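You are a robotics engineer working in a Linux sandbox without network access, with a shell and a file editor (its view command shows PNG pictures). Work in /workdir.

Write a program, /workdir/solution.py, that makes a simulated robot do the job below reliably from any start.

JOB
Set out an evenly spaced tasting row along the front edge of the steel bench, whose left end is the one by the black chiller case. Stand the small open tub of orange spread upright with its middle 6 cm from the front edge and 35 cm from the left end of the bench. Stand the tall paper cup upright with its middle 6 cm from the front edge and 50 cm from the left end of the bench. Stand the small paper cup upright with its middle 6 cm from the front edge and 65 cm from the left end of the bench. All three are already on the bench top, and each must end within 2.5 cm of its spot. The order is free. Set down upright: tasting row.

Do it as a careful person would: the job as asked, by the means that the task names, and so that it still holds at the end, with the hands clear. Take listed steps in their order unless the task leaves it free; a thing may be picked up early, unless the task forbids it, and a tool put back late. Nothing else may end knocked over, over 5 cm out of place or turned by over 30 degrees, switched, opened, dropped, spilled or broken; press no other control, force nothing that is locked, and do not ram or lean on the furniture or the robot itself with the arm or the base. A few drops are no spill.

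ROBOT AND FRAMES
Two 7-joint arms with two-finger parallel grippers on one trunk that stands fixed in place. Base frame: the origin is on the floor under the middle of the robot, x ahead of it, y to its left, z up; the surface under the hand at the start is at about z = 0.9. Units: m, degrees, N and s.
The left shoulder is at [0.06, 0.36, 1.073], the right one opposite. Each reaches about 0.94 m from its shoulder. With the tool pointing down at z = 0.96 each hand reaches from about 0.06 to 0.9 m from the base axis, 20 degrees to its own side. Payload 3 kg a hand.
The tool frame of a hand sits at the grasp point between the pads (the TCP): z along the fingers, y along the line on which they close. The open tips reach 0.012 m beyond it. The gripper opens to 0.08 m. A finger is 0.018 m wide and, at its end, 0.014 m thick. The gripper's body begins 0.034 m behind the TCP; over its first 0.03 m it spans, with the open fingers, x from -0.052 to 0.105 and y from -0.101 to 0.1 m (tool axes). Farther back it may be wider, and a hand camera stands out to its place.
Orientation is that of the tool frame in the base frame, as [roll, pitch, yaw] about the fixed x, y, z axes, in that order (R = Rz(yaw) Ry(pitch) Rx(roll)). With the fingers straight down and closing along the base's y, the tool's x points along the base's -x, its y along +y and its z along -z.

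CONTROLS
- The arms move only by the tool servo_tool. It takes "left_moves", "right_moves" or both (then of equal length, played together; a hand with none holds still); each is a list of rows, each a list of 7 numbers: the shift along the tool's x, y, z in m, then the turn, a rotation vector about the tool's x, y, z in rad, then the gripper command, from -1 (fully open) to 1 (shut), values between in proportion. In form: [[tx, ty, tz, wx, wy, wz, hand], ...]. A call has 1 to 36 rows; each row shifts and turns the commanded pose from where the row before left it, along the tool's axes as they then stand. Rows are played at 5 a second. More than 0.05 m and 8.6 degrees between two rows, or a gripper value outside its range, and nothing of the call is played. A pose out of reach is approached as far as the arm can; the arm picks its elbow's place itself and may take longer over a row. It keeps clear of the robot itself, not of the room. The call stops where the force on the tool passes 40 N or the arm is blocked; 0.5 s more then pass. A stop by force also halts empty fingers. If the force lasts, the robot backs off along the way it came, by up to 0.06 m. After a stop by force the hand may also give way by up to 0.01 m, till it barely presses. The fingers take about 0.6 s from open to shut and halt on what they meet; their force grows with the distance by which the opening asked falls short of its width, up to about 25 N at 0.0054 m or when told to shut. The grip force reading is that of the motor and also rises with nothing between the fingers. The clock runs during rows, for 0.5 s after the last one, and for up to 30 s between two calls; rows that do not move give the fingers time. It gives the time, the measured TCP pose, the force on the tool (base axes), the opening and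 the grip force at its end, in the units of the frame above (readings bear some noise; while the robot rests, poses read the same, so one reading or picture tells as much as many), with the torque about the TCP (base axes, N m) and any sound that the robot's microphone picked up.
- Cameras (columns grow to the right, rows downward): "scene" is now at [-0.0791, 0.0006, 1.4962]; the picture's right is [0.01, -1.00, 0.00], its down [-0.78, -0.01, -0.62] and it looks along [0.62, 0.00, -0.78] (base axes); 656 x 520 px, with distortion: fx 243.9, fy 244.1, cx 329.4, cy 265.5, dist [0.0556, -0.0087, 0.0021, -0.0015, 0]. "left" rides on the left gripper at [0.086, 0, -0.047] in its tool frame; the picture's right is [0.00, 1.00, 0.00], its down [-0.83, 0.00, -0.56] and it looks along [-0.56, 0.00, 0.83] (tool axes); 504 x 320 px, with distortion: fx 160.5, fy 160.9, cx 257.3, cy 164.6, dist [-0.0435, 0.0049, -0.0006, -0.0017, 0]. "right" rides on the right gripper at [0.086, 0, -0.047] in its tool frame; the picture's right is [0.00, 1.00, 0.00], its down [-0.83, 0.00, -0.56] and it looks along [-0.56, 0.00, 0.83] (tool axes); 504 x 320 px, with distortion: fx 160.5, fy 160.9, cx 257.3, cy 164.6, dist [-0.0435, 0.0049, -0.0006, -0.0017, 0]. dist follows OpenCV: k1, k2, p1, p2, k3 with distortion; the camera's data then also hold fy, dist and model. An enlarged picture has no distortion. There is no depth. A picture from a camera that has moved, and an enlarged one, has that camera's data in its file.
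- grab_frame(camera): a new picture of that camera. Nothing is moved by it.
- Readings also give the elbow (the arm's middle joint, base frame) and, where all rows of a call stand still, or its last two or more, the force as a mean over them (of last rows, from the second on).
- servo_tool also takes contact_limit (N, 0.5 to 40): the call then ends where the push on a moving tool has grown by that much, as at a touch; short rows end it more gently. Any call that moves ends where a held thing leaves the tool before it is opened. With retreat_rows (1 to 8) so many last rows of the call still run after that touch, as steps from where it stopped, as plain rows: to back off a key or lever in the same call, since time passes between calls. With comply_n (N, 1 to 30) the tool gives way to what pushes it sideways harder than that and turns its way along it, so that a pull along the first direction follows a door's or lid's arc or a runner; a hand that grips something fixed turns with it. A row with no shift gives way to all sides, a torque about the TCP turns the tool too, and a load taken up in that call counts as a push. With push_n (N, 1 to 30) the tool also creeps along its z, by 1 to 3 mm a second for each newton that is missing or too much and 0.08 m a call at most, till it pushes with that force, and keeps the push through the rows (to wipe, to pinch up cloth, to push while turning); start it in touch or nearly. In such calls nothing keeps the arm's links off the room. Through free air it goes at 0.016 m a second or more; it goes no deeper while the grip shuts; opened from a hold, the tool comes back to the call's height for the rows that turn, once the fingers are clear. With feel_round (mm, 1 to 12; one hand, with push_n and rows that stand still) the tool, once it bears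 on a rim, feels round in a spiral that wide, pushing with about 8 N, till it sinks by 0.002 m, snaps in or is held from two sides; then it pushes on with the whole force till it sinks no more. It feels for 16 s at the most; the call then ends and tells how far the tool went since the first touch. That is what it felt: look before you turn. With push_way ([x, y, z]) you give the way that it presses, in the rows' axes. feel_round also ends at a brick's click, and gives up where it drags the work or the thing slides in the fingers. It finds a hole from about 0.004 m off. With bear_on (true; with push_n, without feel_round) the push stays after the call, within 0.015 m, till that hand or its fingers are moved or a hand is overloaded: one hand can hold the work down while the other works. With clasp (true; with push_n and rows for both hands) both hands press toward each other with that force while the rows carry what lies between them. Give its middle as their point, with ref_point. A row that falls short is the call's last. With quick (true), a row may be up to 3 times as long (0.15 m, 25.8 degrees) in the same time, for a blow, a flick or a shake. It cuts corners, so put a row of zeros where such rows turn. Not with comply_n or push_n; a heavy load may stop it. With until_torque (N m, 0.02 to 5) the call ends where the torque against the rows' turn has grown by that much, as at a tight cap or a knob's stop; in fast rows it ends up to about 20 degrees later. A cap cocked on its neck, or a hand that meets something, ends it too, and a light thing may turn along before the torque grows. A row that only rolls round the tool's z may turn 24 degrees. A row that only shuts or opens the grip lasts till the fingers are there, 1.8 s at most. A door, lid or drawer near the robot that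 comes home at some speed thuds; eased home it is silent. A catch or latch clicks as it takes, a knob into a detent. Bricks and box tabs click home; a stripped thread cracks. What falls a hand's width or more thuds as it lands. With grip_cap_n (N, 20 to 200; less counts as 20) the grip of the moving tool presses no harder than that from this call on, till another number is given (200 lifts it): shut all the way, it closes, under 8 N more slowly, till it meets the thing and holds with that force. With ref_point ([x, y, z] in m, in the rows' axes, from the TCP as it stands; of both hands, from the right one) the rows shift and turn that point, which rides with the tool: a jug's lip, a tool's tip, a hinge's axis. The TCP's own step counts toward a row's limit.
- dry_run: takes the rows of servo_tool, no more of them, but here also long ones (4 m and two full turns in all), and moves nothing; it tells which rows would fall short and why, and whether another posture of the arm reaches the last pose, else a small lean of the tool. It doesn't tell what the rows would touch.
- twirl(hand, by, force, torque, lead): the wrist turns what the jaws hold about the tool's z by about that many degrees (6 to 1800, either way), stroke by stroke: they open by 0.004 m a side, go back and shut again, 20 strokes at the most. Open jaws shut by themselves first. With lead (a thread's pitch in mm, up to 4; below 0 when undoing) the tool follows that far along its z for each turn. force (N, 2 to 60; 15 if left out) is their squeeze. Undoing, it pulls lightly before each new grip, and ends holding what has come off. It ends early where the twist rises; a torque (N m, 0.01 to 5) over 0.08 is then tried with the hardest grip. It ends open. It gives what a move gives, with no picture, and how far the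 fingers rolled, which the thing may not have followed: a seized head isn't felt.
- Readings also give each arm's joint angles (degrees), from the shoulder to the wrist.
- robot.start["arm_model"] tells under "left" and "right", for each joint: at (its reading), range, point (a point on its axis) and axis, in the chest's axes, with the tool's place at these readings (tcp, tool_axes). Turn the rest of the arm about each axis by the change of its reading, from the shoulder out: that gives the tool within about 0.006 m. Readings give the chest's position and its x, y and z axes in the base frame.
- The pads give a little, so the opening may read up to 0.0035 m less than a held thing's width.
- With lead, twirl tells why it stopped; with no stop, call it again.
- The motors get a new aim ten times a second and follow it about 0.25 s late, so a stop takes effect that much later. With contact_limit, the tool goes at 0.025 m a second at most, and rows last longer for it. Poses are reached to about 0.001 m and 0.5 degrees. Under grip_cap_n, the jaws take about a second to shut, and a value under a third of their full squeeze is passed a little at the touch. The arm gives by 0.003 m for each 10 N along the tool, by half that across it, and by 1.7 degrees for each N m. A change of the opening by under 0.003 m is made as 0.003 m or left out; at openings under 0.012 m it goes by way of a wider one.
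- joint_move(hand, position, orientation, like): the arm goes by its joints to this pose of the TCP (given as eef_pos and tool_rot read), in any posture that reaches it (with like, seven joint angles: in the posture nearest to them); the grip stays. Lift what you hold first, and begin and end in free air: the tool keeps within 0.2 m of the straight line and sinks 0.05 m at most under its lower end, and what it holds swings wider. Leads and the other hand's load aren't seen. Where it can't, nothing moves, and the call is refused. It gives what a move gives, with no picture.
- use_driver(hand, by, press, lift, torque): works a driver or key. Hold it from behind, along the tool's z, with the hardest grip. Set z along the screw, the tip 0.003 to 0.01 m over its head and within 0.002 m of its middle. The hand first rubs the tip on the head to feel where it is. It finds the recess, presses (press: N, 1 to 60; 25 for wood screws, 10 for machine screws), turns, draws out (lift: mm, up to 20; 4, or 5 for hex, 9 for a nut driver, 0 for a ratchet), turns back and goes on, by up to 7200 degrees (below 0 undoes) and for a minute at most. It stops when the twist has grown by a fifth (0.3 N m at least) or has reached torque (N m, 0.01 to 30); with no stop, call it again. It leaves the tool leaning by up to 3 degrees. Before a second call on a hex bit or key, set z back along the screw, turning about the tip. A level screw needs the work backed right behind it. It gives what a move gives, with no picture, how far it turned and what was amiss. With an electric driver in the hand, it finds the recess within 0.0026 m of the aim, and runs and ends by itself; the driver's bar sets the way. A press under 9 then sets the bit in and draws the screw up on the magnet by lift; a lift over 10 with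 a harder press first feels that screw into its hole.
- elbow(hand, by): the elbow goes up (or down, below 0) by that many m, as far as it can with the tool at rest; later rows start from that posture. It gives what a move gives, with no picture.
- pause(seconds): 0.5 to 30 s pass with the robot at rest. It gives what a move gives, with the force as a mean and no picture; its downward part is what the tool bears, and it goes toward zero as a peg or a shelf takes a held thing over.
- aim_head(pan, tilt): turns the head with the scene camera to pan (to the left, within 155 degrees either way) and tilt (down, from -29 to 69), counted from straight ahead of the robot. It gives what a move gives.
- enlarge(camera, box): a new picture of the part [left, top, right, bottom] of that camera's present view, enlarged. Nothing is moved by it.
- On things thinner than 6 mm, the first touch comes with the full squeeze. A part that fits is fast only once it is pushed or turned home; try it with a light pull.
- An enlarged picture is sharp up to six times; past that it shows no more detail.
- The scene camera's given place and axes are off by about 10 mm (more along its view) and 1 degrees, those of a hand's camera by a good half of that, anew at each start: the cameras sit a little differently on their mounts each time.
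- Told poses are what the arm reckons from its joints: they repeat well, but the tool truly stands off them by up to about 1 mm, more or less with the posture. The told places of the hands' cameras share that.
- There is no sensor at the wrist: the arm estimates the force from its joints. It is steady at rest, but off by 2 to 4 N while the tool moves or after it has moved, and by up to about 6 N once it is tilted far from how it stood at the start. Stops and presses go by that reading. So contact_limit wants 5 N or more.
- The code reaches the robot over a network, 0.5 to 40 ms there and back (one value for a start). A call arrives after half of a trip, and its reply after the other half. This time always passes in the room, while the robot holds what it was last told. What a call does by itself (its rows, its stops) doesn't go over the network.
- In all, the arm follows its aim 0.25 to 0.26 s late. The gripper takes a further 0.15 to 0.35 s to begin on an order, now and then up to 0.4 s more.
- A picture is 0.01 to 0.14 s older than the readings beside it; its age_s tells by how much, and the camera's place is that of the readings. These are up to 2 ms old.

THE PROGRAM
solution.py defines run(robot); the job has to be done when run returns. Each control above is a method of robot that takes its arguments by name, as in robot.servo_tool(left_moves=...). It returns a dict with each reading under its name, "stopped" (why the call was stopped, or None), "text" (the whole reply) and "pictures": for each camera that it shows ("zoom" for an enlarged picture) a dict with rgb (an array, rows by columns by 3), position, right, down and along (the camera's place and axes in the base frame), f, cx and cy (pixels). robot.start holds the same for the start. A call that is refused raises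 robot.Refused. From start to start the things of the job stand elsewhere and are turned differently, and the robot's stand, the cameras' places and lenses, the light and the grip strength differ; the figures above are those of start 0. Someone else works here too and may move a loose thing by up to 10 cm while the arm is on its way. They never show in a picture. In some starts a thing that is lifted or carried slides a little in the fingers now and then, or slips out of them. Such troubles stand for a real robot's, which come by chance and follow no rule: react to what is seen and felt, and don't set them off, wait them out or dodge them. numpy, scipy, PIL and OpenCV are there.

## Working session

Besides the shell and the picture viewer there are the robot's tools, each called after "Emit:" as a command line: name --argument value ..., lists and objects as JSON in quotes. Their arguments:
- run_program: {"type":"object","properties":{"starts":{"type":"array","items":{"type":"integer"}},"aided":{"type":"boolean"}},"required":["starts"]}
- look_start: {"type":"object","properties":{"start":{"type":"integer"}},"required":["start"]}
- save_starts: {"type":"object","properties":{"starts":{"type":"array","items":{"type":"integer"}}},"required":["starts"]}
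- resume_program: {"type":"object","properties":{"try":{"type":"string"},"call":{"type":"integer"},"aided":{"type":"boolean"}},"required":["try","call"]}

Start 0 reads:
time: 0.0
left_eef_pos: [0.6264, 0.1885, 1.1922]
left_tool_rot: [-180.0, 0.0, -179.9]
left_force: [0.0, 0.0, 0.0]
left_moment: [0.0, 0.0, 0.0]
left_opening: 0.08
left_grip_force: 0.1
left_joint angles: [11.7, 5.4, 5.5, 94.0, -0.5, 80.6, 17.3]
left_elbow: [0.167, 0.3302, 1.38]
right_eef_pos: [0.6254, -0.2744, 1.1987]
right_tool_rot: [-179.9, 0.1, -179.8]
right_force: [0.0, 0.0, 0.0]
right_moment: [0.0, 0.0, 0.0]
right_opening: 0.08
right_grip_force: 0.1
right_joint angles: [5.4, 1.6, 3.2, 97.7, -0.2, 80.6, 8.5]
right_elbow: [0.1499, -0.347, 1.3873]
chest position: [0.0001, -0.0, 1.0729]
chest axes: [[1.0, 0.0, 0.0], [0.0, 1.0, 0.0], [0.0, 0.0, 1.0]]
head pan, tilt: [0.4, 51.6]
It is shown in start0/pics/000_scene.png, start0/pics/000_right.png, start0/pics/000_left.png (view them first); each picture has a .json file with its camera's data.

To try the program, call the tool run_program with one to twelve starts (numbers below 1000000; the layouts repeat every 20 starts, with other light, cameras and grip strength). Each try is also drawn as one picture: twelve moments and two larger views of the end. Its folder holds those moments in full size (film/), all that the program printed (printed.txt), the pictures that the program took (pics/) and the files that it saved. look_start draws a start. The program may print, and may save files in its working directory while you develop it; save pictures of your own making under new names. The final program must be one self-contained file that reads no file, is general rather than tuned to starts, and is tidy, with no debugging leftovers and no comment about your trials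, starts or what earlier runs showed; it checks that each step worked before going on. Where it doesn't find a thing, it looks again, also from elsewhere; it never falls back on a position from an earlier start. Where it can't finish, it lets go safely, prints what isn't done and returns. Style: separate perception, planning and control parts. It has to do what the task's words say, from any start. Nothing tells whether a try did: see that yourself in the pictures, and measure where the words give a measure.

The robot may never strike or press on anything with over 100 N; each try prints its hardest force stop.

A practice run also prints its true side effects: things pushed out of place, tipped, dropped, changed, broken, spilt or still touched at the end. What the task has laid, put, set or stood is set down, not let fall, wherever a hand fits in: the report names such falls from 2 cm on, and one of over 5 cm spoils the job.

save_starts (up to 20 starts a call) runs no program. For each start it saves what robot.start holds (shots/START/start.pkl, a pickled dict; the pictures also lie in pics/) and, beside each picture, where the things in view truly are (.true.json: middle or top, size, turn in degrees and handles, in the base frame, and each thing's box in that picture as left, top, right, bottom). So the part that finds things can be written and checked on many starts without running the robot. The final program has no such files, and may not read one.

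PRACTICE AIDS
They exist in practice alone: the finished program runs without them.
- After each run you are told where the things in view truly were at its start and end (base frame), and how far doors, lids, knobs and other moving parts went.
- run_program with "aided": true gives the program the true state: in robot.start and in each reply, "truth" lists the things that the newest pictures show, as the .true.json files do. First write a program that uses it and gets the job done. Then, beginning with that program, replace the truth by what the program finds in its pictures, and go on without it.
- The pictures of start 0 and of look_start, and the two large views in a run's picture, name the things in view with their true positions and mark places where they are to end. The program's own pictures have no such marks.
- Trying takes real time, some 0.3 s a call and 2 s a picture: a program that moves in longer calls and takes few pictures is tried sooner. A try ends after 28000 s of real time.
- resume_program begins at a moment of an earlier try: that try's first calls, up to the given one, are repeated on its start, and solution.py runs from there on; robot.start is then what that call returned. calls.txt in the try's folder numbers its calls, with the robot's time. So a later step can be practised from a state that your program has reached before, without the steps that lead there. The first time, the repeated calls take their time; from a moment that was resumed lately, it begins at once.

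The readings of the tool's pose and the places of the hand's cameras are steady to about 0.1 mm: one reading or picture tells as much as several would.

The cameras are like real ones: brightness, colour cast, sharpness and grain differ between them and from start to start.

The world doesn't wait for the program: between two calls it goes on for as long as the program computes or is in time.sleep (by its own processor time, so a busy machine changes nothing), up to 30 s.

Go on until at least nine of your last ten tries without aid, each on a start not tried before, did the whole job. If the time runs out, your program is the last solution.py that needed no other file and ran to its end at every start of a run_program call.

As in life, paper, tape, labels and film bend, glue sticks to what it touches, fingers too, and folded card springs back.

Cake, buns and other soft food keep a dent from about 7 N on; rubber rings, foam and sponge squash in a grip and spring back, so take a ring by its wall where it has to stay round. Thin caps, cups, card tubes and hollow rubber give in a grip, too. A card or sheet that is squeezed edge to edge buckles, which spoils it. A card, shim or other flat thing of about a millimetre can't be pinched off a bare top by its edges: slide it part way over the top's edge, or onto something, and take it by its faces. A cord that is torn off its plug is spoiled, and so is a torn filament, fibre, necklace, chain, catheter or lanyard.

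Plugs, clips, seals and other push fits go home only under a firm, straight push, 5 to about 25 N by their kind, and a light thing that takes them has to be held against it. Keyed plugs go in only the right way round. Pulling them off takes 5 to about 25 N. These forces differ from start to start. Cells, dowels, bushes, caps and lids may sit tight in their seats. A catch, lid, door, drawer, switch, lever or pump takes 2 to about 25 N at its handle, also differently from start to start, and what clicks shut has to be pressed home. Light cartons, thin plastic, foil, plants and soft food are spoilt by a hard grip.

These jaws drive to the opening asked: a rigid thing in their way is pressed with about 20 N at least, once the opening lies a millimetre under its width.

```bash
cd /workdir; ls -laR . | head -50; cat start0/pics/*.json; nproc; free -g; python3 -V
```

```text
.:
total 16
drwxr-xr-x  4 agent agent 4096 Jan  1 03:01 .
drwxr-xr-x 22 root  root  4096 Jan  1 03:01 ..
drwxr-xr-x  2 agent agent 4096 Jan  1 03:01 pics
drwxr-xr-x  3 agent agent 4096 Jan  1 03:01 start0

./pics:
total 8
drwxr-xr-x 2 agent agent 4096 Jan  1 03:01 .
drwxr-xr-x 4 agent agent 4096 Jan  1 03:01 ..

./start0:
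total 12
drwxr-xr-x 3 agent agent 4096 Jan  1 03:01 .
drwxr-xr-x 4 agent agent 4096 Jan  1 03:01 ..
drwxr-xr-x 2 agent agent 4096 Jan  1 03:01 pics

./start0/pics:
total 868
drwxr-xr-x 2 agent agent   4096 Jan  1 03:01 .
drwxr-xr-x 3 agent agent   4096 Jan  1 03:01 ..
-rw-r--r-- 1 agent agent    275 Jan  1  1970 000_left.json
-rw-r--r-- 1 agent agent 241430 Jan  1  1970 000_left.png
-rw-r--r-- 1 agent agent    275 Jan  1  1970 000_right.json
-rw-r--r-- 1 agent agent 218605 Jan  1  1970 000_right.png
-rw-r--r-- 1 agent agent    274 Jan  1  1970 000_scene.json
-rw-r--r-- 1 agent agent 404155 Jan  1  1970 000_scene.png
{"position": [0.5405, 0.1881, 1.2388], "right": [-0.0019, 1.0, 0.0004], "down": [0.8272, 0.0014, 0.5619], "along": [0.5619, 0.0015, -0.8272], "f": 160.5, "cx": 257.3, "cy": 164.6, "fy": 160.9, "dist": [-0.0435, 0.0049, -0.0006, -0.0017, 0], "model": "radial", "age_s": 0.135}{"position": [0.54, -0.2746, 1.2466], "right": [-0.0046, 1.0, -0.0012], "down": [0.8271, 0.0045, 0.5621], "along": [0.5621, 0.0015, -0.8271], "f": 160.5, "cx": 257.3, "cy": 164.6, "fy": 160.9, "dist": [-0.0435, 0.0049, -0.0006, -0.0017, 0], "model": "radial", "age_s": 0.112}{"position": [-0.0791, 0.0006, 1.4962], "right": [0.0065, -1.0, 0.0], "down": [-0.7834, -0.0051, -0.6215], "along": [0.6215, 0.004, -0.7834], "f": 243.9, "cx": 329.4, "cy": 265.5, "fy": 244.1, "dist": [0.0556, -0.0087, 0.0021, -0.0015, 0], "model": "radial", "age_s": 0.117}2
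               total        used        free      shared  buff/cache   available
Mem:               3           0           3           0           0           3
Swap:              0           0           0
Python 3.13.15
```

View /workdir/start0/pics/000_scene.png

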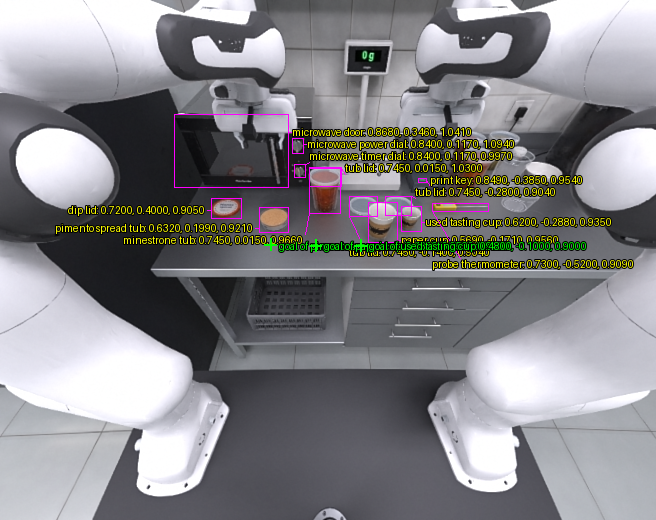

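View /workdir/start0/pics/000_right.png

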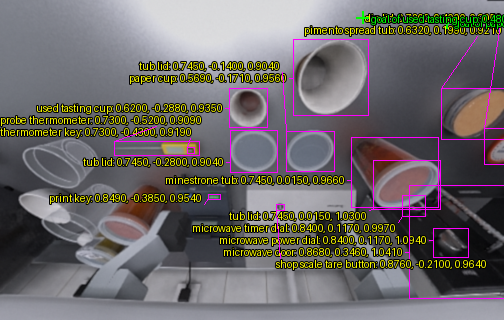

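View /workdir/start0/pics/000_left.png

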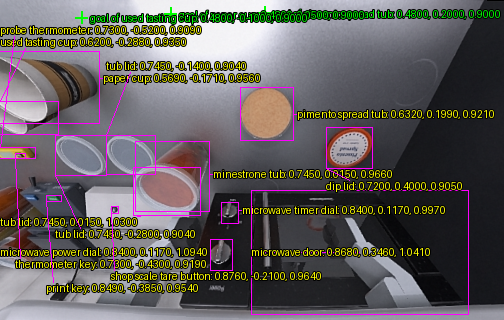

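Emit:
save_starts --starts '[0,1,2,3,4,5,6,7,8,9,10,11,12,13,14,15,16,17,18,19]'

```text
shots/0: start.pkl, pics/000_scene.true.json, pics/000_right.true.json, pics/000_left.true.json
shots/1: start.pkl, pics/000_scene.true.json, pics/000_right.true.json, pics/000_left.true.json
shots/2: start.pkl, pics/000_scene.true.json, pics/000_right.true.json, pics/000_left.true.json
shots/3: start.pkl, pics/000_scene.true.json, pics/000_right.true.json, pics/000_left.true.json
shots/4: start.pkl, pics/000_scene.true.json, pics/000_right.true.json, pics/000_left.true.json
shots/5: start.pkl, pics/000_scene.true.json, pics/000_right.true.json, pics/000_left.true.json
shots/6: start.pkl, pics/000_scene.true.json, pics/000_right.true.json, pics/000_left.true.json
shots/7: start.pkl, pics/000_scene.true.json, pics/000_right.true.json, pics/000_left.true.json
shots/8: start.pkl, pics/000_scene.true.json, pics/000_right.true.json, pics/000_left.true.json
shots/9: start.pkl, pics/000_scene.true.json, pics/000_right.true.json, pics/000_left.true.json
shots/10: start.pkl, pics/000_scene.true.json, pics/000_right.true.json, pics/000_left.true.json
shots/11: start.pkl, pics/000_scene.true.json, pics/000_right.true.json, pics/000_left.true.json
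shots/12: start.pkl, pics/000_scene.true.json, pics/000_right.true.json, pics/000_left.true.json
shots/13: start.pkl, pics/000_scene.true.json, pics/000_right.true.json, pics/000_left.true.json
shots/14: start.pkl, pics/000_scene.true.json, pics/000_right.true.json, pics/000_left.true.json
shots/15: start.pkl, pics/000_scene.true.json, pics/000_right.true.json, pics/000_left.true.json
shots/16: start.pkl, pics/000_scene.true.json, pics/000_right.true.json, pics/000_left.true.json
shots/17: start.pkl, pics/000_scene.true.json, pics/000_right.true.json, pics/000_left.true.json
shots/18: start.pkl, pics/000_scene.true.json, pics/000_right.true.json, pics/000_left.true.json
shots/19: start.pkl, pics/000_scene.true.json, pics/000_right.true.json, pics/000_left.true.json
```

```bash
cd /workdir; ls -R shots/0; cat shots/0/pics/000_scene.true.json; echo; python3 -c "
import pickle
d=pickle.load(open('shots/0/start.pkl','rb'))
for k,v in d.items():
    if k=='pictures':
        for c,p in v.items(): print(c,{a:(b.shape if a=='rgb' else b) for a,b in p.items()})
    else: print(k,repr(v))
"
```

```text
shots/0:
pics
start.pkl

shots/0/pics:
000_left.json
000_left.png
000_left.true.json
000_right.json
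000_right.png
000_right.true.json
000_scene.json
000_scene.png
000_scene.true.json
{"time_s": 0.0, "things": [{"name": "pimento spread tub", "centre": [0.632, 0.199, 0.921], "size": [0.1, 0.1, 0.041], "yaw": -1.0, "tilt": 0, "foot_top_z": [0.9, 0.941], "box": [259, 207, 288, 232]}, {"name": "packing bench", "top": [0.825, -0.43, 0.9], "size": [1.92, 0.78], "yaw": -90.0}, {"name": "paper cup", "centre": [0.569, -0.171, 0.956], "size": [0.09, 0.088, 0.112], "yaw": 175.0, "tilt": 0, "foot_top_z": [0.9, 1.012], "box": [368, 202, 397, 242]}, {"name": "used tasting cup", "centre": [0.62, -0.288, 0.935], "size": [0.065, 0.063, 0.07], "yaw": -64.0, "tilt": 0, "foot_top_z": [0.9, 0.97], "box": [401, 206, 421, 231]}, {"name": "microwave power dial", "centre": [0.84, 0.117, 1.094], "handles": [[0.84, 0.117, 1.094]], "moves": "turns", "axis": [1.0, 0.0, 0.0], "pivot": [0.854, 0.117, 1.094], "now": 180.0, "shut_open": [0.0, 180.0], "box": [292, 138, 303, 153]}, {"name": "tub lid", "centre": [0.745, 0.015, 1.03], "size": [0.117, 0.117, 0.009], "yaw": -80.0, "tilt": 0, "foot_top_z": [1.026, 1.035], "box": [309, 167, 341, 186]}, {"name": "microwave timer dial", "centre": [0.84, 0.117, 0.997], "handles": [[0.84, 0.117, 0.997]], "moves": "turns", "axis": [1.0, 0.0, 0.0], "pivot": [0.854, 0.117, 0.997], "now": 0.0, "shut_open": [0.0, 300.0], "box": [294, 164, 305, 177]}, {"name": "minestrone tub", "centre": [0.745, 0.015, 0.966], "size": [0.108, 0.108, 0.132], "yaw": -80.0, "tilt": 0, "foot_top_z": [0.9, 1.032], "box": [309, 168, 340, 213]}, {"name": "tub lid", "centre": [0.745, -0.28, 0.904], "size": [0.117, 0.117, 0.009], "yaw": -90.0, "tilt": 0, "foot_top_z": [0.9, 0.909], "box": [385, 196, 411, 215]}, {"name": "microwave door", "centre": [0.868, 0.346, 1.041], "handles": [[0.816, 0.201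, 1.041]], "moves": "turns", "axis": [0.0, 0.0, -1.0], "pivot": [0.854, 0.518, 1.035], "now": 0.0, "shut_open": [0.0, 100.0], "box": [174, 114, 288, 187]}, {"name": "thermometer key", "centre": [0.73, -0.43, 0.919], "handles": [[0.73, -0.43, 0.922]], "moves": "slides", "axis": [0.0, 0.0, -1.0], "now": -0.0, "shut_open": [0.0, 0.002]}, {"name": "tub lid", "centre": [0.745, -0.14, 0.904], "size": [0.117, 0.117, 0.009], "yaw": -90.0, "tilt": 0, "foot_top_z": [0.9, 0.909], "box": [349, 196, 377, 216]}, {"name": "shop scale tare button", "centre": [0.876, -0.21, 0.964], "handles": [[0.876, -0.21, 0.966]], "moves": "slides", "axis": [0.51, 0.0, -0.86], "now": -0.0, "shut_open": [0.0, 0.002]}, {"name": "print key", "centre": [0.849, -0.385, 0.954], "handles": [[0.849, -0.385, 0.957]], "moves": "slides", "axis": [0.0, 0.0, -1.0], "now": -0.0, "shut_open": [0.0, 0.002], "box": [418, 178, 426, 182]}, {"name": "probe thermometer", "centre": [0.73, -0.52, 0.909], "size": [0.21, 0.03, 0.018], "yaw": -90.0, "tilt": 0, "foot_top_z": [0.9, 0.918], "box": [432, 203, 488, 211]}, {"name": "dip lid", "centre": [0.72, 0.4, 0.905], "size": [0.108, 0.108, 0.01], "yaw": -90.0, "tilt": 0, "foot_top_z": [0.9, 0.909], "box": [211, 198, 241, 218]}]}
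stopped None
text 'time: 0.0\nleft_eef_pos: [0.6264, 0.1885, 1.1922]\nleft_tool_rot: [-180.0, 0.0, -179.9]\nleft_force: [0.0, 0.0, 0.0]\nleft_moment: [0.0, 0.0, 0.0]\nleft_opening: 0.08\nleft_grip_force: 0.1\nleft_joint angles: [11.7, 5.4, 5.5, 94.0, -0.5, 80.6, 17.3]\nleft_elbow: [0.167, 0.3302, 1.38]\nright_eef_pos: [0.6254, -0.2744, 1.1987]\nright_tool_rot: [-179.9, 0.1, -179.8]\nright_force: [0.0, 0.0, 0.0]\nright_moment: [0.0, 0.0, 0.0]\nright_opening: 0.08\nright_grip_force: 0.1\nright_joint angles: [5.4, 1.6, 3.2, 97.7, -0.2, 80.6, 8.5]\nright_elbow: [0.1499, -0.347, 1.3873]\nchest position: [0.0001, -0.0, 1.0729]\nchest axes: [[1.0, 0.0, 0.0], [0.0, 1.0, 0.0], [0.0, 0.0, 1.0]]\nhead pan, tilt: [0.4, 51.6]'
time 0.0
left_eef_pos [0.6264, 0.1885, 1.1922]
left_tool_rot [-180.0, 0.0, -179.9]
left_force [0.0, 0.0, 0.0]
left_moment [0.0, 0.0, 0.0]
left_opening 0.08
left_grip_force 0.1
left_joint angles [11.7, 5.4, 5.5, 94.0, -0.5, 80.6, 17.3]
left_elbow [0.167, 0.3302, 1.38]
right_eef_pos [0.6254, -0.2744, 1.1987]
right_tool_rot [-179.9, 0.1, -179.8]
right_force [0.0, 0.0, 0.0]
right_moment [0.0, 0.0, 0.0]
right_opening 0.08
right_grip_force 0.1
right_joint angles [5.4, 1.6, 3.2, 97.7, -0.2, 80.6, 8.5]
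right_elbow [0.1499, -0.347, 1.3873]
chest position [0.0001, -0.0, 1.0729]
chest axes [[1.0, 0.0, 0.0], [0.0, 1.0, 0.0], [0.0, 0.0, 1.0]]
head pan, tilt [0.4, 51.6]
scene {'position': array([-7.9100e-02,  6.0000e-04,  1.4962e+00]), 'right': array([ 0.0065, -1.    ,  0.    ]), 'down': array([-0.7834, -0.0051, -0.6215]), 'along': array([ 0.6215,  0.004 , -0.7834]), 'f': 243.9, 'cx': 329.4, 'cy': 265.5, 'fy': 244.1, 'dist': array([ 0.0556, -0.0087,  0.0021, -0.0015,  0.    ]), 'model': 'radial', 'age_s': 0.117, 'rgb': (520, 656, 3)}
right {'position': array([ 0.54  , -0.2746,  1.2466]), 'right': array([-0.0046,  1.    , -0.0012]), 'down': array([0.8271, 0.0045, 0.5621]), 'along': array([ 0.5621,  0.0015, -0.8271]), 'f': 160.5, 'cx': 257.3, 'cy': 164.6, 'fy': 160.9, 'dist': array([-0.0435,  0.0049, -0.0006, -0.0017,  0.    ]), 'model': 'radial', 'age_s': 0.112, 'rgb': (320, 504, 3)}
left {'position': array([0.5405, 0.1881, 1.2388]), 'right': array([-1.9e-03,  1.0e+00,  4.0e-04]), 'down': array([0.8272, 0.0014, 0.5619]), 'along': array([ 0.5619,  0.0015, -0.8272]), 'f': 160.5, 'cx': 257.3, 'cy': 164.6, 'fy': 160.9, 'dist': array([-0.0435,  0.0049, -0.0006, -0.0017,  0.    ]), 'model': 'radial', 'age_s': 0.135, 'rgb': (320, 504, 3)}
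arm_model {'left': {'at': [11.68, 5.36, 5.45, 93.99, -0.53, 80.63, 17.27], 'range': [[-164.0, 164.0], [-99.0, 99.0], [-164.0, 164.0], [6.0, 174.0], [-164.0, 164.0], [-33.0, 179.0], [-209.0, 119.0]], 'point': [[0.06, 0.36, 0.0], [0.06, 0.36, 0.0], [0.0889, 0.354, 0.3146], [0.1674, 0.3298, 0.3069], [0.5424, 0.2145, 0.3261], [0.5424, 0.2145, 0.3261], [0.6266, 0.1885, 0.2192]], 'axis': [[0.0, 0.0, -1.0], [0.2024, 0.9793, 0.0], [-0.0915, 0.0189, -0.9956], [0.2942, 0.9557, -0.0089], [-0.9427, 0.2917, 0.162], [0.2956, 0.9553, 0.0003], [-0.0008, 0.0, 1.0]], 'slides': [False, False, False, False, False, False, False], 'tcp': [0.6266, 0.1885, 0.1192], 'tool_axes': [[-1.0, -0.0013, -0.0008], [-0.0013, 1.0, 0.0], [0.0008, 0.0, -1.0]]}, 'right': {'at': [5.44, 1.62, 3.22, 97.73, -0.18, 80.6, 8.48], 'range': [[-164.0, 164.0], [-99.0, 99.0], [-164.0, 164.0], [6.0, 174.0], [-164.0, 164.0], [-33.0, 179.0], [-209.0, 119.0]], 'point': [[0.06, -0.36, 0.0], [0.06, -0.36, 0.0], [0.0689, -0.3592, 0.3159], [0.1504, -0.3467, 0.3135], [0.5383, -0.2877, 0.3326], [0.5383, -0.2877, 0.3326], [0.6254, -0.2745, 0.2256]], 'axis': [[0.0, 0.0, 1.0], [-0.0948, 0.9955, 0.0], [0.0282, 0.0027, 0.9996], [-0.1506, 0.9886, 0.0016], [0.9754, 0.1489, -0.1625], [-0.1511, 0.9885, -0.0015], [0.0011, -0.0013, -1.0]], 'slides': [False, False, False, False, False, False, False], 'tcp': [0.6255, -0.2746, 0.1256], 'tool_axes': [[-1.0, -0.0037, -0.0011], [-0.0037, 1.0, -0.0013], [0.0011, -0.0013, -1.0]]}}
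```

```bash
cd /workdir; python3 -c "
import json,pickle
for s in range(20):
    T={}
    for c in ['scene','left','right']:
        for t in json.load(open(f'shots/{s}/pics/000_{c}.true.json'))['things']:
            T[(t['name'],tuple(t.get('centre',t.get('top'))))]=t
    d=pickle.load(open(f'shots/{s}/start.pkl','rb'))
    print('---',s,d['left_eef_pos'],d['right_eef_pos'],d['head pan, tilt'],d['pictures']['scene']['position'],d['chest position'])
    for (n,c),t in sorted(T.items()):
        if 'size' in t: print('   ',n,c,t['size'],t['yaw'])
"
```

```text
--- 0 [0.6264, 0.1885, 1.1922] [0.6254, -0.2744, 1.1987] [0.4, 51.6] [-7.9100e-02  6.0000e-04  1.4962e+00] [0.0001, -0.0, 1.0729]
    dip lid (0.72, 0.4, 0.905) [0.108, 0.108, 0.01] -90.0
    minestrone tub (0.745, 0.015, 0.966) [0.108, 0.108, 0.132] -80.0
    packing bench (0.825, -0.43, 0.9) [1.92, 0.78] -90.0
    paper cup (0.569, -0.171, 0.956) [0.09, 0.088, 0.112] 175.0
    pimento spread tub (0.632, 0.199, 0.921) [0.1, 0.1, 0.041] -1.0
    probe thermometer (0.73, -0.52, 0.909) [0.21, 0.03, 0.018] -90.0
    tub lid (0.745, -0.28, 0.904) [0.117, 0.117, 0.009] -90.0
    tub lid (0.745, -0.14, 0.904) [0.117, 0.117, 0.009] -90.0
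    tub lid (0.745, 0.015, 1.03) [0.117, 0.117, 0.009] -80.0
    used tasting cup (0.62, -0.288, 0.935) [0.065, 0.063, 0.07] -64.0
--- 1 [0.5877, 0.152, 1.1553] [0.5452, -0.3503, 1.1437] [4.2, 50.1] [-0.0776  0.0063  1.4985] [-0.0, 0.0002, 1.073]
    dip lid (0.72, 0.35, 0.905) [0.108, 0.108, 0.01] -90.0
    minestrone tub (0.745, -0.035, 0.966) [0.108, 0.108, 0.132] -80.0
    packing bench (0.825, -0.48, 0.9) [1.92, 0.78] -90.0
    paper cup (0.561, -0.131, 0.956) [0.09, 0.088, 0.112] 36.0
    pimento spread tub (0.676, 0.102, 0.921) [0.1, 0.1, 0.041] -90.0
    probe thermometer (0.73, -0.57, 0.909) [0.21, 0.03, 0.018] -90.0
    tub lid (0.745, -0.33, 0.904) [0.117, 0.117, 0.009] -90.0
    tub lid (0.745, -0.19, 0.904) [0.117, 0.117, 0.009] -90.0
    tub lid (0.745, -0.035, 1.03) [0.117, 0.117, 0.009] -80.0
    used tasting cup (0.521, -0.308, 0.935) [0.065, 0.063, 0.07] -107.0
--- 2 [0.6348, 0.2637, 1.1473] [0.5832, -0.2368, 1.1321] [16.6, 42.6] [-0.0737  0.027   1.5102] [0.0001, 0.0001, 1.073]
    dip lid (0.82, 0.45, 0.905) [0.108, 0.108, 0.01] -90.0
    minestrone tub (0.845, 0.065, 0.966) [0.108, 0.108, 0.132] -80.0
    packing bench (0.925, -0.38, 0.9) [1.92, 0.78] -90.0
    paper cup (0.663, -0.039, 0.956) [0.09, 0.088, 0.112] -99.0
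    pimento spread tub (0.734, 0.246, 0.921) [0.1, 0.1, 0.041] 86.0
    probe thermometer (0.83, -0.47, 0.909) [0.21, 0.03, 0.018] -90.0
    tub lid (0.845, -0.23, 0.904) [0.117, 0.117, 0.009] -90.0
    tub lid (0.845, -0.09, 0.904) [0.117, 0.117, 0.009] -90.0
    tub lid (0.845, 0.065, 1.03) [0.117, 0.117, 0.009] -80.0
    used tasting cup (0.708, -0.23, 0.935) [0.065, 0.063, 0.07] 5.0
--- 3 [0.5505, 0.3244, 1.1675] [0.6317, -0.191, 1.1713] [8.6, 55.7] [-0.085   0.0119  1.4902] [-0.0, -0.0001, 1.0731]
    dip lid (0.67, 0.45, 0.905) [0.108, 0.108, 0.01] -90.0
    minestrone tub (0.695, 0.065, 0.966) [0.108, 0.108, 0.132] -80.0
    packing bench (0.775, -0.38, 0.9) [1.92, 0.78] -90.0
    paper cup (0.565, -0.05, 0.956) [0.09, 0.088, 0.112] -90.0
    pimento spread tub (0.594, 0.24, 0.921) [0.1, 0.1, 0.041] -178.0
    probe thermometer (0.68, -0.47, 0.909) [0.21, 0.03, 0.018] -90.0
    tub lid (0.695, -0.23, 0.904) [0.117, 0.117, 0.009] -90.0
    tub lid (0.695, -0.09, 0.904) [0.117, 0.117, 0.009] -90.0
    tub lid (0.695, 0.065, 1.03) [0.117, 0.117, 0.009] -80.0
    used tasting cup (0.571, -0.23, 0.935) [0.065, 0.063, 0.07] 95.0
--- 4 [0.5078, 0.2999, 1.1441] [0.5293, -0.2065, 1.1897] [17.7, 48.4] [-0.0771  0.0278  1.4979] [-0.0001, 0.0, 1.0729]
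    dip lid (0.72, 0.45, 0.905) [0.108, 0.108, 0.01] -90.0
    minestrone tub (0.745, 0.065, 0.966) [0.108, 0.108, 0.132] -80.0
    packing bench (0.825, -0.38, 0.9) [1.92, 0.78] -90.0
    paper cup (0.561, -0.102, 0.956) [0.09, 0.088, 0.112] -2.0
    pimento spread tub (0.703, 0.236, 0.921) [0.1, 0.1, 0.041] -97.0
    probe thermometer (0.73, -0.47, 0.909) [0.21, 0.03, 0.018] -90.0
    tub lid (0.745, -0.23, 0.904) [0.117, 0.117, 0.009] -90.0
    tub lid (0.745, -0.09, 0.904) [0.117, 0.117, 0.009] -90.0
    tub lid (0.745, 0.065, 1.03) [0.117, 0.117, 0.009] -80.0
    used tasting cup (0.569, -0.221, 0.935) [0.065, 0.063, 0.07] 32.0
--- 5 [0.5481, 0.1155, 1.1643] [0.5413, -0.2937, 1.2104] [1.1, 36.5] [-0.0647  0.0019  1.5205] [-0.0002, -0.0001, 1.073]
    dip lid (0.72, 0.35, 0.905) [0.108, 0.108, 0.01] -90.0
    minestrone tub (0.745, -0.035, 0.966) [0.108, 0.108, 0.132] -80.0
    packing bench (0.825, -0.48, 0.9) [1.92, 0.78] -90.0
    paper cup (0.578, -0.178, 0.956) [0.09, 0.088, 0.112] 37.0
    pimento spread tub (0.72, 0.114, 0.921) [0.1, 0.1, 0.041] -179.0
    probe thermometer (0.73, -0.57, 0.909) [0.21, 0.03, 0.018] -90.0
    tub lid (0.745, -0.33, 0.904) [0.117, 0.117, 0.009] -90.0
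    tub lid (0.745, -0.19, 0.904) [0.117, 0.117, 0.009] -90.0
    tub lid (0.745, -0.035, 1.03) [0.117, 0.117, 0.009] -80.0
    used tasting cup (0.622, -0.339, 0.935) [0.065, 0.063, 0.07] 162.0
--- 6 [0.643, 0.2418, 1.2113] [0.5983, -0.241, 1.1862] [8.6, 42.4] [-0.0706  0.0141  1.5106] [-0.0, 0.0, 1.073]
    dip lid (0.67, 0.4, 0.905) [0.108, 0.108, 0.01] -90.0
    minestrone tub (0.695, 0.015, 0.966) [0.108, 0.108, 0.132] -80.0
    packing bench (0.775, -0.43, 0.9) [1.92, 0.78] -90.0
    paper cup (0.521, -0.08, 0.956) [0.09, 0.088, 0.112] 124.0
    pimento spread tub (0.602, 0.155, 0.921) [0.1, 0.1, 0.041] -108.0
    probe thermometer (0.68, -0.52, 0.909) [0.21, 0.03, 0.018] -90.0
    tub lid (0.695, -0.28, 0.904) [0.117, 0.117, 0.009] -90.0
    tub lid (0.695, -0.14, 0.904) [0.117, 0.117, 0.009] -90.0
    tub lid (0.695, 0.015, 1.03) [0.117, 0.117, 0.009] -80.0
    used tasting cup (0.54, -0.275, 0.935) [0.065, 0.063, 0.07] 164.0
--- 7 [0.4696, 0.2563, 1.1566] [0.6365, -0.1907, 1.2246] [9.6, 39.1] [-0.068   0.0162  1.5162] [0.0001, 0.0002, 1.0731]
    dip lid (0.67, 0.45, 0.905) [0.108, 0.108, 0.01] -90.0
    minestrone tub (0.695, 0.065, 0.966) [0.108, 0.108, 0.132] -80.0
    packing bench (0.775, -0.38, 0.9) [1.92, 0.78] -90.0
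    paper cup (0.5, -0.041, 0.956) [0.09, 0.088, 0.112] -38.0
    pimento spread tub (0.59, 0.23, 0.921) [0.1, 0.1, 0.041] -90.0
    probe thermometer (0.68, -0.47, 0.909) [0.21, 0.03, 0.018] -90.0
    tub lid (0.695, -0.23, 0.904) [0.117, 0.117, 0.009] -90.0
    tub lid (0.695, -0.09, 0.904) [0.117, 0.117, 0.009] -90.0
    tub lid (0.695, 0.065, 1.03) [0.117, 0.117, 0.009] -80.0
    used tasting cup (0.509, -0.204, 0.935) [0.065, 0.063, 0.07] -57.0
--- 8 [0.6079, 0.3076, 1.1419] [0.6117, -0.2169, 1.1366] [13.0, 46.4] [-0.0757  0.0203  1.5042] [-0.0001, 0.0, 1.073]
    dip lid (0.67, 0.45, 0.905) [0.108, 0.108, 0.01] -90.0
    minestrone tub (0.695, 0.065, 0.966) [0.108, 0.108, 0.132] -80.0
    packing bench (0.775, -0.38, 0.9) [1.92, 0.78] -90.0
    paper cup (0.519, -0.065, 0.956) [0.09, 0.088, 0.112] 99.0
    pimento spread tub (0.573, 0.196, 0.921) [0.1, 0.1, 0.041] -5.0
    probe thermometer (0.68, -0.47, 0.909) [0.21, 0.03, 0.018] -90.0
    tub lid (0.695, -0.23, 0.904) [0.117, 0.117, 0.009] -90.0
    tub lid (0.695, -0.09, 0.904) [0.117, 0.117, 0.009] -90.0
    tub lid (0.695, 0.065, 1.03) [0.117, 0.117, 0.009] -80.0
    used tasting cup (0.519, -0.227, 0.935) [0.065, 0.063, 0.07] -18.0
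--- 9 [0.5372, 0.1592, 1.2143] [0.5294, -0.2895, 1.1284] [6.4, 41.8] [-0.0696  0.0106  1.5116] [-0.0, -0.0, 1.0729]
    minestrone tub (0.645, -0.035, 0.966) [0.108, 0.108, 0.132] -80.0
    packing bench (0.725, -0.48, 0.9) [1.92, 0.78] -90.0
    paper cup (0.453, -0.146, 0.956) [0.09, 0.088, 0.112] -62.0
    pimento spread tub (0.538, 0.094, 0.921) [0.1, 0.1, 0.041] 179.0
    probe thermometer (0.63, -0.57, 0.909) [0.21, 0.03, 0.018] -90.0
    tub lid (0.645, -0.33, 0.904) [0.117, 0.117, 0.009] -90.0
    tub lid (0.645, -0.19, 0.904) [0.117, 0.117, 0.009] -90.0
    tub lid (0.645, -0.035, 1.03) [0.117, 0.117, 0.009] -80.0
    used tasting cup (0.413, -0.33, 0.935) [0.065, 0.063, 0.07] 96.0
--- 10 [0.6128, 0.2655, 1.1253] [0.4927, -0.209, 1.1851] [7.0, 50.1] [-0.0781  0.0105  1.4984] [-0.0, -0.0001, 1.0729]
    dip lid (0.72, 0.45, 0.905) [0.108, 0.108, 0.01] -90.0
    minestrone tub (0.745, 0.065, 0.966) [0.108, 0.108, 0.132] -80.0
    packing bench (0.825, -0.38, 0.9) [1.92, 0.78] -90.0
    paper cup (0.585, -0.068, 0.956) [0.09, 0.088, 0.112] -52.0
    pimento spread tub (0.627, 0.242, 0.921) [0.1, 0.1, 0.041] -2.0
    probe thermometer (0.73, -0.47, 0.909) [0.21, 0.03, 0.018] -90.0
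    tub lid (0.745, -0.23, 0.904) [0.117, 0.117, 0.009] -90.0
    tub lid (0.745, -0.09, 0.904) [0.117, 0.117, 0.009] -90.0
    tub lid (0.745, 0.065, 1.03) [0.117, 0.117, 0.009] -80.0
    used tasting cup (0.616, -0.209, 0.935) [0.065, 0.063, 0.07] 149.0
--- 11 [0.5315, 0.1518, 1.2142] [0.5205, -0.3473, 1.1753] [7.5, 37.0] [-0.0658  0.013   1.5198] [-0.0001, 0.0, 1.0731]
    minestrone tub (0.695, -0.035, 0.966) [0.108, 0.108, 0.132] -80.0
    packing bench (0.775, -0.48, 0.9) [1.92, 0.78] -90.0
    paper cup (0.57, -0.202, 0.956) [0.09, 0.088, 0.112] 175.0
    pimento spread tub (0.676, 0.133, 0.921) [0.1, 0.1, 0.041] -105.0
    probe thermometer (0.68, -0.57, 0.909) [0.21, 0.03, 0.018] -90.0
    tub lid (0.695, -0.33, 0.904) [0.117, 0.117, 0.009] -90.0
    tub lid (0.695, -0.19, 0.904) [0.117, 0.117, 0.009] -90.0
    tub lid (0.695, -0.035, 1.03) [0.117, 0.117, 0.009] -80.0
    used tasting cup (0.53, -0.32, 0.935) [0.065, 0.063, 0.07] -90.0
--- 12 [0.5971, 0.2241, 1.1988] [0.5294, -0.2287, 1.1296] [11.9, 45.3] [-0.0744  0.0188  1.5058] [-0.0, 0.0001, 1.0731]
    dip lid (0.67, 0.4, 0.905) [0.108, 0.108, 0.01] -90.0
    minestrone tub (0.695, 0.015, 0.966) [0.108, 0.108, 0.132] -80.0
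    packing bench (0.775, -0.43, 0.9) [1.92, 0.78] -90.0
    paper cup (0.547, -0.117, 0.956) [0.09, 0.088, 0.112] 45.0
    pimento spread tub (0.586, 0.193, 0.921) [0.1, 0.1, 0.041] -17.0
    probe thermometer (0.68, -0.52, 0.909) [0.21, 0.03, 0.018] -90.0
    tub lid (0.695, -0.28, 0.904) [0.117, 0.117, 0.009] -90.0
    tub lid (0.695, -0.14, 0.904) [0.117, 0.117, 0.009] -90.0
    tub lid (0.695, 0.015, 1.03) [0.117, 0.117, 0.009] -80.0
    used tasting cup (0.497, -0.256, 0.935) [0.065, 0.063, 0.07] -80.0
--- 13 [0.5277, 0.2506, 1.1251] [0.5708, -0.3267, 1.2249] [6.6, 39.6] [-0.0677  0.0112  1.5153] [-0.0, -0.0, 1.0729]
    dip lid (0.77, 0.4, 0.905) [0.108, 0.108, 0.01] -90.0
    minestrone tub (0.795, 0.015, 0.966) [0.108, 0.108, 0.132] -80.0
    packing bench (0.875, -0.43, 0.9) [1.92, 0.78] -90.0
    paper cup (0.585, -0.157, 0.956) [0.09, 0.088, 0.112] 50.0
    pimento spread tub (0.758, 0.196, 0.921) [0.1, 0.1, 0.041] 15.0
    probe thermometer (0.78, -0.52, 0.909) [0.21, 0.03, 0.018] -90.0
    tub lid (0.795, -0.28, 0.904) [0.117, 0.117, 0.009] -90.0
    tub lid (0.795, 0.015, 1.03) [0.117, 0.117, 0.009] -80.0
    used tasting cup (0.536, -0.286, 0.935) [0.065, 0.063, 0.07] -116.0
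--- 14 [0.5131, 0.2057, 1.2081] [0.5502, -0.3804, 1.1361] [9.6, 45.3] [-0.0736  0.0153  1.5058] [0.0001, -0.0001, 1.073]
    dip lid (0.67, 0.35, 0.905) [0.108, 0.108, 0.01] -90.0
    packing bench (0.775, -0.48, 0.9) [1.92, 0.78] -90.0
    paper cup (0.554, -0.157, 0.956) [0.09, 0.088, 0.112] -56.0
    pimento spread tub (0.622, 0.137, 0.921) [0.1, 0.1, 0.041] -94.0
    probe thermometer (0.68, -0.57, 0.909) [0.21, 0.03, 0.018] -90.0
    tub lid (0.695, -0.33, 0.904) [0.117, 0.117, 0.009] -90.0
    tub lid (0.695, -0.19, 0.904) [0.117, 0.117, 0.009] -90.0
    tub lid (0.695, -0.035, 1.03) [0.117, 0.117, 0.009] -80.0
    used tasting cup (0.569, -0.301, 0.935) [0.065, 0.063, 0.07] -172.0
--- 15 [0.4963, 0.2303, 1.1822] [0.5248, -0.1888, 1.2219] [13.4, 45.1] [-0.0746  0.0213  1.5062] [-0.0001, -0.0001, 1.0729]
    dip lid (0.72, 0.4, 0.905) [0.108, 0.108, 0.01] -90.0
    minestrone tub (0.745, 0.015, 0.966) [0.108, 0.108, 0.132] -80.0
    packing bench (0.825, -0.43, 0.9) [1.92, 0.78] -90.0
    paper cup (0.622, -0.171, 0.956) [0.09, 0.088, 0.112] -175.0
    pimento spread tub (0.64, 0.18, 0.921) [0.1, 0.1, 0.041] -90.0
    tub lid (0.745, -0.28, 0.904) [0.117, 0.117, 0.009] -90.0
    tub lid (0.745, -0.14, 0.904) [0.117, 0.117, 0.009] -90.0
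    tub lid (0.745, 0.015, 1.03) [0.117, 0.117, 0.009] -80.0
    used tasting cup (0.625, -0.284, 0.935) [0.065, 0.063, 0.07] -155.0
--- 16 [0.5186, 0.1722, 1.2104] [0.5605, -0.2611, 1.1558] [7.3, 47.3] [-0.075   0.0115  1.5027] [0.0, 0.0, 1.0729]
    dip lid (0.67, 0.35, 0.905) [0.108, 0.108, 0.01] -90.0
    minestrone tub (0.695, -0.035, 0.966) [0.108, 0.108, 0.132] -80.0
    packing bench (0.775, -0.48, 0.9) [1.92, 0.78] -90.0
    paper cup (0.488, -0.144, 0.956) [0.09, 0.088, 0.112] -48.0
    pimento spread tub (0.673, 0.128, 0.921) [0.1, 0.1, 0.041] -93.0
    probe thermometer (0.68, -0.57, 0.909) [0.21, 0.03, 0.018] -90.0
    tub lid (0.695, -0.33, 0.904) [0.117, 0.117, 0.009] -90.0
    tub lid (0.695, -0.19, 0.904) [0.117, 0.117, 0.009] -90.0
    tub lid (0.695, -0.035, 1.03) [0.117, 0.117, 0.009] -80.0
    used tasting cup (0.446, -0.325, 0.935) [0.065, 0.063, 0.07] 28.0
--- 17 [0.5387, 0.1682, 1.1412] [0.5651, -0.3224, 1.1251] [5.4, 45.0] [-0.0725  0.0086  1.5063] [-0.0002, -0.0001, 1.073]
    minestrone tub (0.695, 0.015, 0.966) [0.108, 0.108, 0.132] -80.0
    packing bench (0.775, -0.43, 0.9) [1.92, 0.78] -90.0
    paper cup (0.532, -0.156, 0.956) [0.09, 0.088, 0.112] -64.0
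    pimento spread tub (0.671, 0.18, 0.921) [0.1, 0.1, 0.041] -170.0
    probe thermometer (0.68, -0.52, 0.909) [0.21, 0.03, 0.018] -90.0
    tub lid (0.695, -0.28, 0.904) [0.117, 0.117, 0.009] -90.0
    tub lid (0.695, -0.14, 0.904) [0.117, 0.117, 0.009] -90.0
    tub lid (0.695, 0.015, 1.03) [0.117, 0.117, 0.009] -80.0
    used tasting cup (0.53, -0.27, 0.935) [0.065, 0.063, 0.07] -90.0
--- 18 [0.6256, 0.211, 1.1567] [0.6042, -0.2803, 1.1419] [13.4, 45.3] [-0.0749  0.0212  1.5058] [-0.0, -0.0001, 1.0731]
    minestrone tub (0.645, 0.015, 0.966) [0.108, 0.108, 0.132] -80.0
    packing bench (0.725, -0.43, 0.9) [1.92, 0.78] -90.0
    paper cup (0.475, -0.141, 0.956) [0.09, 0.088, 0.112] -92.0
    pimento spread tub (0.54, 0.18, 0.921) [0.1, 0.1, 0.041] -90.0
    probe thermometer (0.63, -0.52, 0.909) [0.21, 0.03, 0.018] -90.0
    tub lid (0.645, -0.28, 0.904) [0.117, 0.117, 0.009] -90.0
    tub lid (0.645, -0.14, 0.904) [0.117, 0.117, 0.009] -90.0
    tub lid (0.645, 0.015, 1.03) [0.117, 0.117, 0.009] -80.0
    used tasting cup (0.498, -0.256, 0.935) [0.065, 0.063, 0.07] -105.0
--- 19 [0.6135, 0.2944, 1.2261] [0.6074, -0.2572, 1.2172] [10.0, 40.1] [-0.0691  0.0169  1.5143] [-0.0002, 0.0, 1.0732]
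    dip lid (0.62, 0.4, 0.905) [0.108, 0.108, 0.01] -90.0
    packing bench (0.725, -0.43, 0.9) [1.92, 0.78] -90.0
    paper cup (0.492, -0.132, 0.956) [0.09, 0.088, 0.112] -134.0
    pimento spread tub (0.61, 0.19, 0.921) [0.1, 0.1, 0.041] -107.0
    probe thermometer (0.63, -0.52, 0.909) [0.21, 0.03, 0.018] -90.0
    tub lid (0.645, -0.28, 0.904) [0.117, 0.117, 0.009] -90.0
    tub lid (0.645, -0.14, 0.904) [0.117, 0.117, 0.009] -90.0
    tub lid (0.645, 0.015, 1.03) [0.117, 0.117, 0.009] -80.0
    used tasting cup (0.49, -0.288, 0.935) [0.065, 0.063, 0.07] -62.0
```

```bash
cd /workdir; mkdir -p dev; cat > dev/mont.py <<'E'
import pickle,numpy as np,cv2,sys
def mont(ims,nc):
    h,w=ims[0].shape[:2]
    while len(ims)%nc: ims.append(np.zeros_like(ims[0]))
    return np.vstack([np.hstack(ims[i:i+nc]) for i in range(0,len(ims),nc)])
if __name__=='__main__':
  for g in range(0,20,10):
    ims=[]
    for s in range(g,g+10):
        d=pickle.load(open(f'shots/{s}/start.pkl','rb'))
        im=d['pictures']['scene']['rgb'][80:330,90:600,::-1].copy()
        im=cv2.resize(im,None,fx=1.5,fy=1.5,interpolation=cv2.INTER_CUBIC)
        cv2.putText(im,str(s),(5,25),0,0.8,(0,0,255),2)
        ims.append(im)
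    cv2.imwrite(f'dev/m{g}.png',mont(ims,2))
E
python3 dev/mont.py
```

```text
(no output)
```

View /workdir/dev/m0.png

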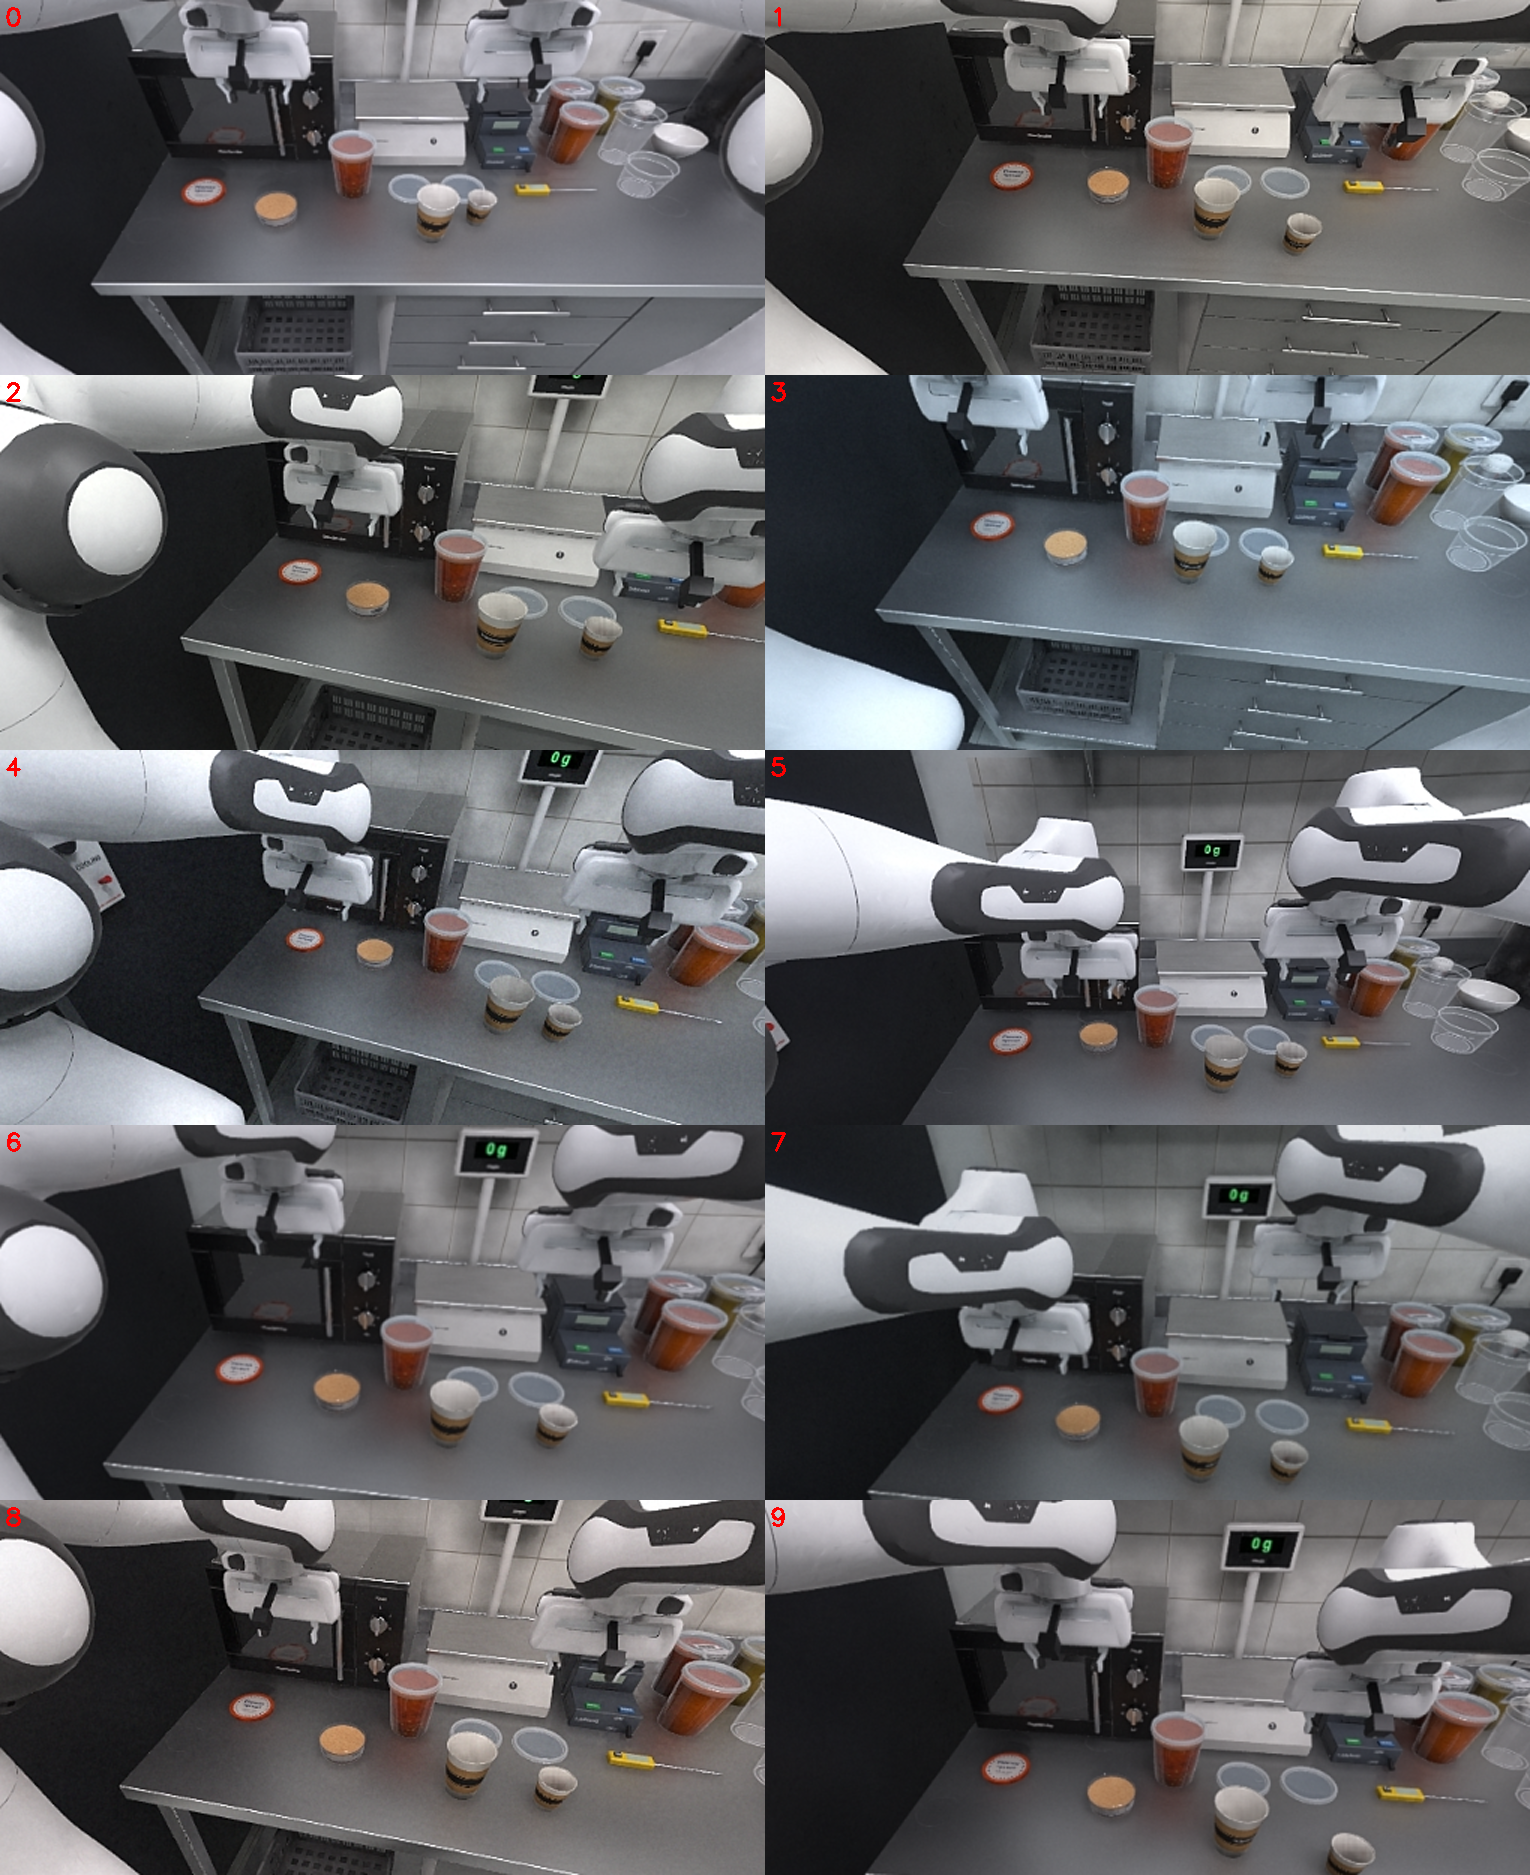

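Emit:
look_start --start 2

```text
time: 0.0
left_eef_pos: [0.6348, 0.2637, 1.1473]
left_tool_rot: [180.0, -0.1, -180.0]
left_force: [0.0, 0.0, 0.0]
left_moment: [0.0, 0.0, 0.0]
left_opening: 0.08
left_grip_force: 0.0
left_joint angles: [6.3, 3.8, 3.3, 102.5, -0.3, 73.8, 9.6]
left_elbow: [0.1621, 0.344, 1.3828]
right_eef_pos: [0.5832, -0.2368, 1.1321]
right_tool_rot: [-180.0, 0.0, -180.0]
right_force: [0.0, 0.0, 0.0]
right_moment: [0.0, 0.0, 0.0]
right_opening: 0.08
right_grip_force: 0.0
right_joint angles: [8.1, -4.0, 5.0, 114.1, 0.4, 69.8, 13.0]
right_elbow: [0.1182, -0.3441, 1.394]
chest position: [0.0001, 0.0001, 1.073]
chest axes: [[1.0, -0.0002, 0.0], [0.0002, 1.0, 0.0], [0.0, 0.0, 1.0]]
head pan, tilt: [16.6, 42.6]
pictures: runs/002_start2/pics/000_scene.png, runs/002_start2/pics/000_right.png, runs/002_start2/pics/000_left.png
```

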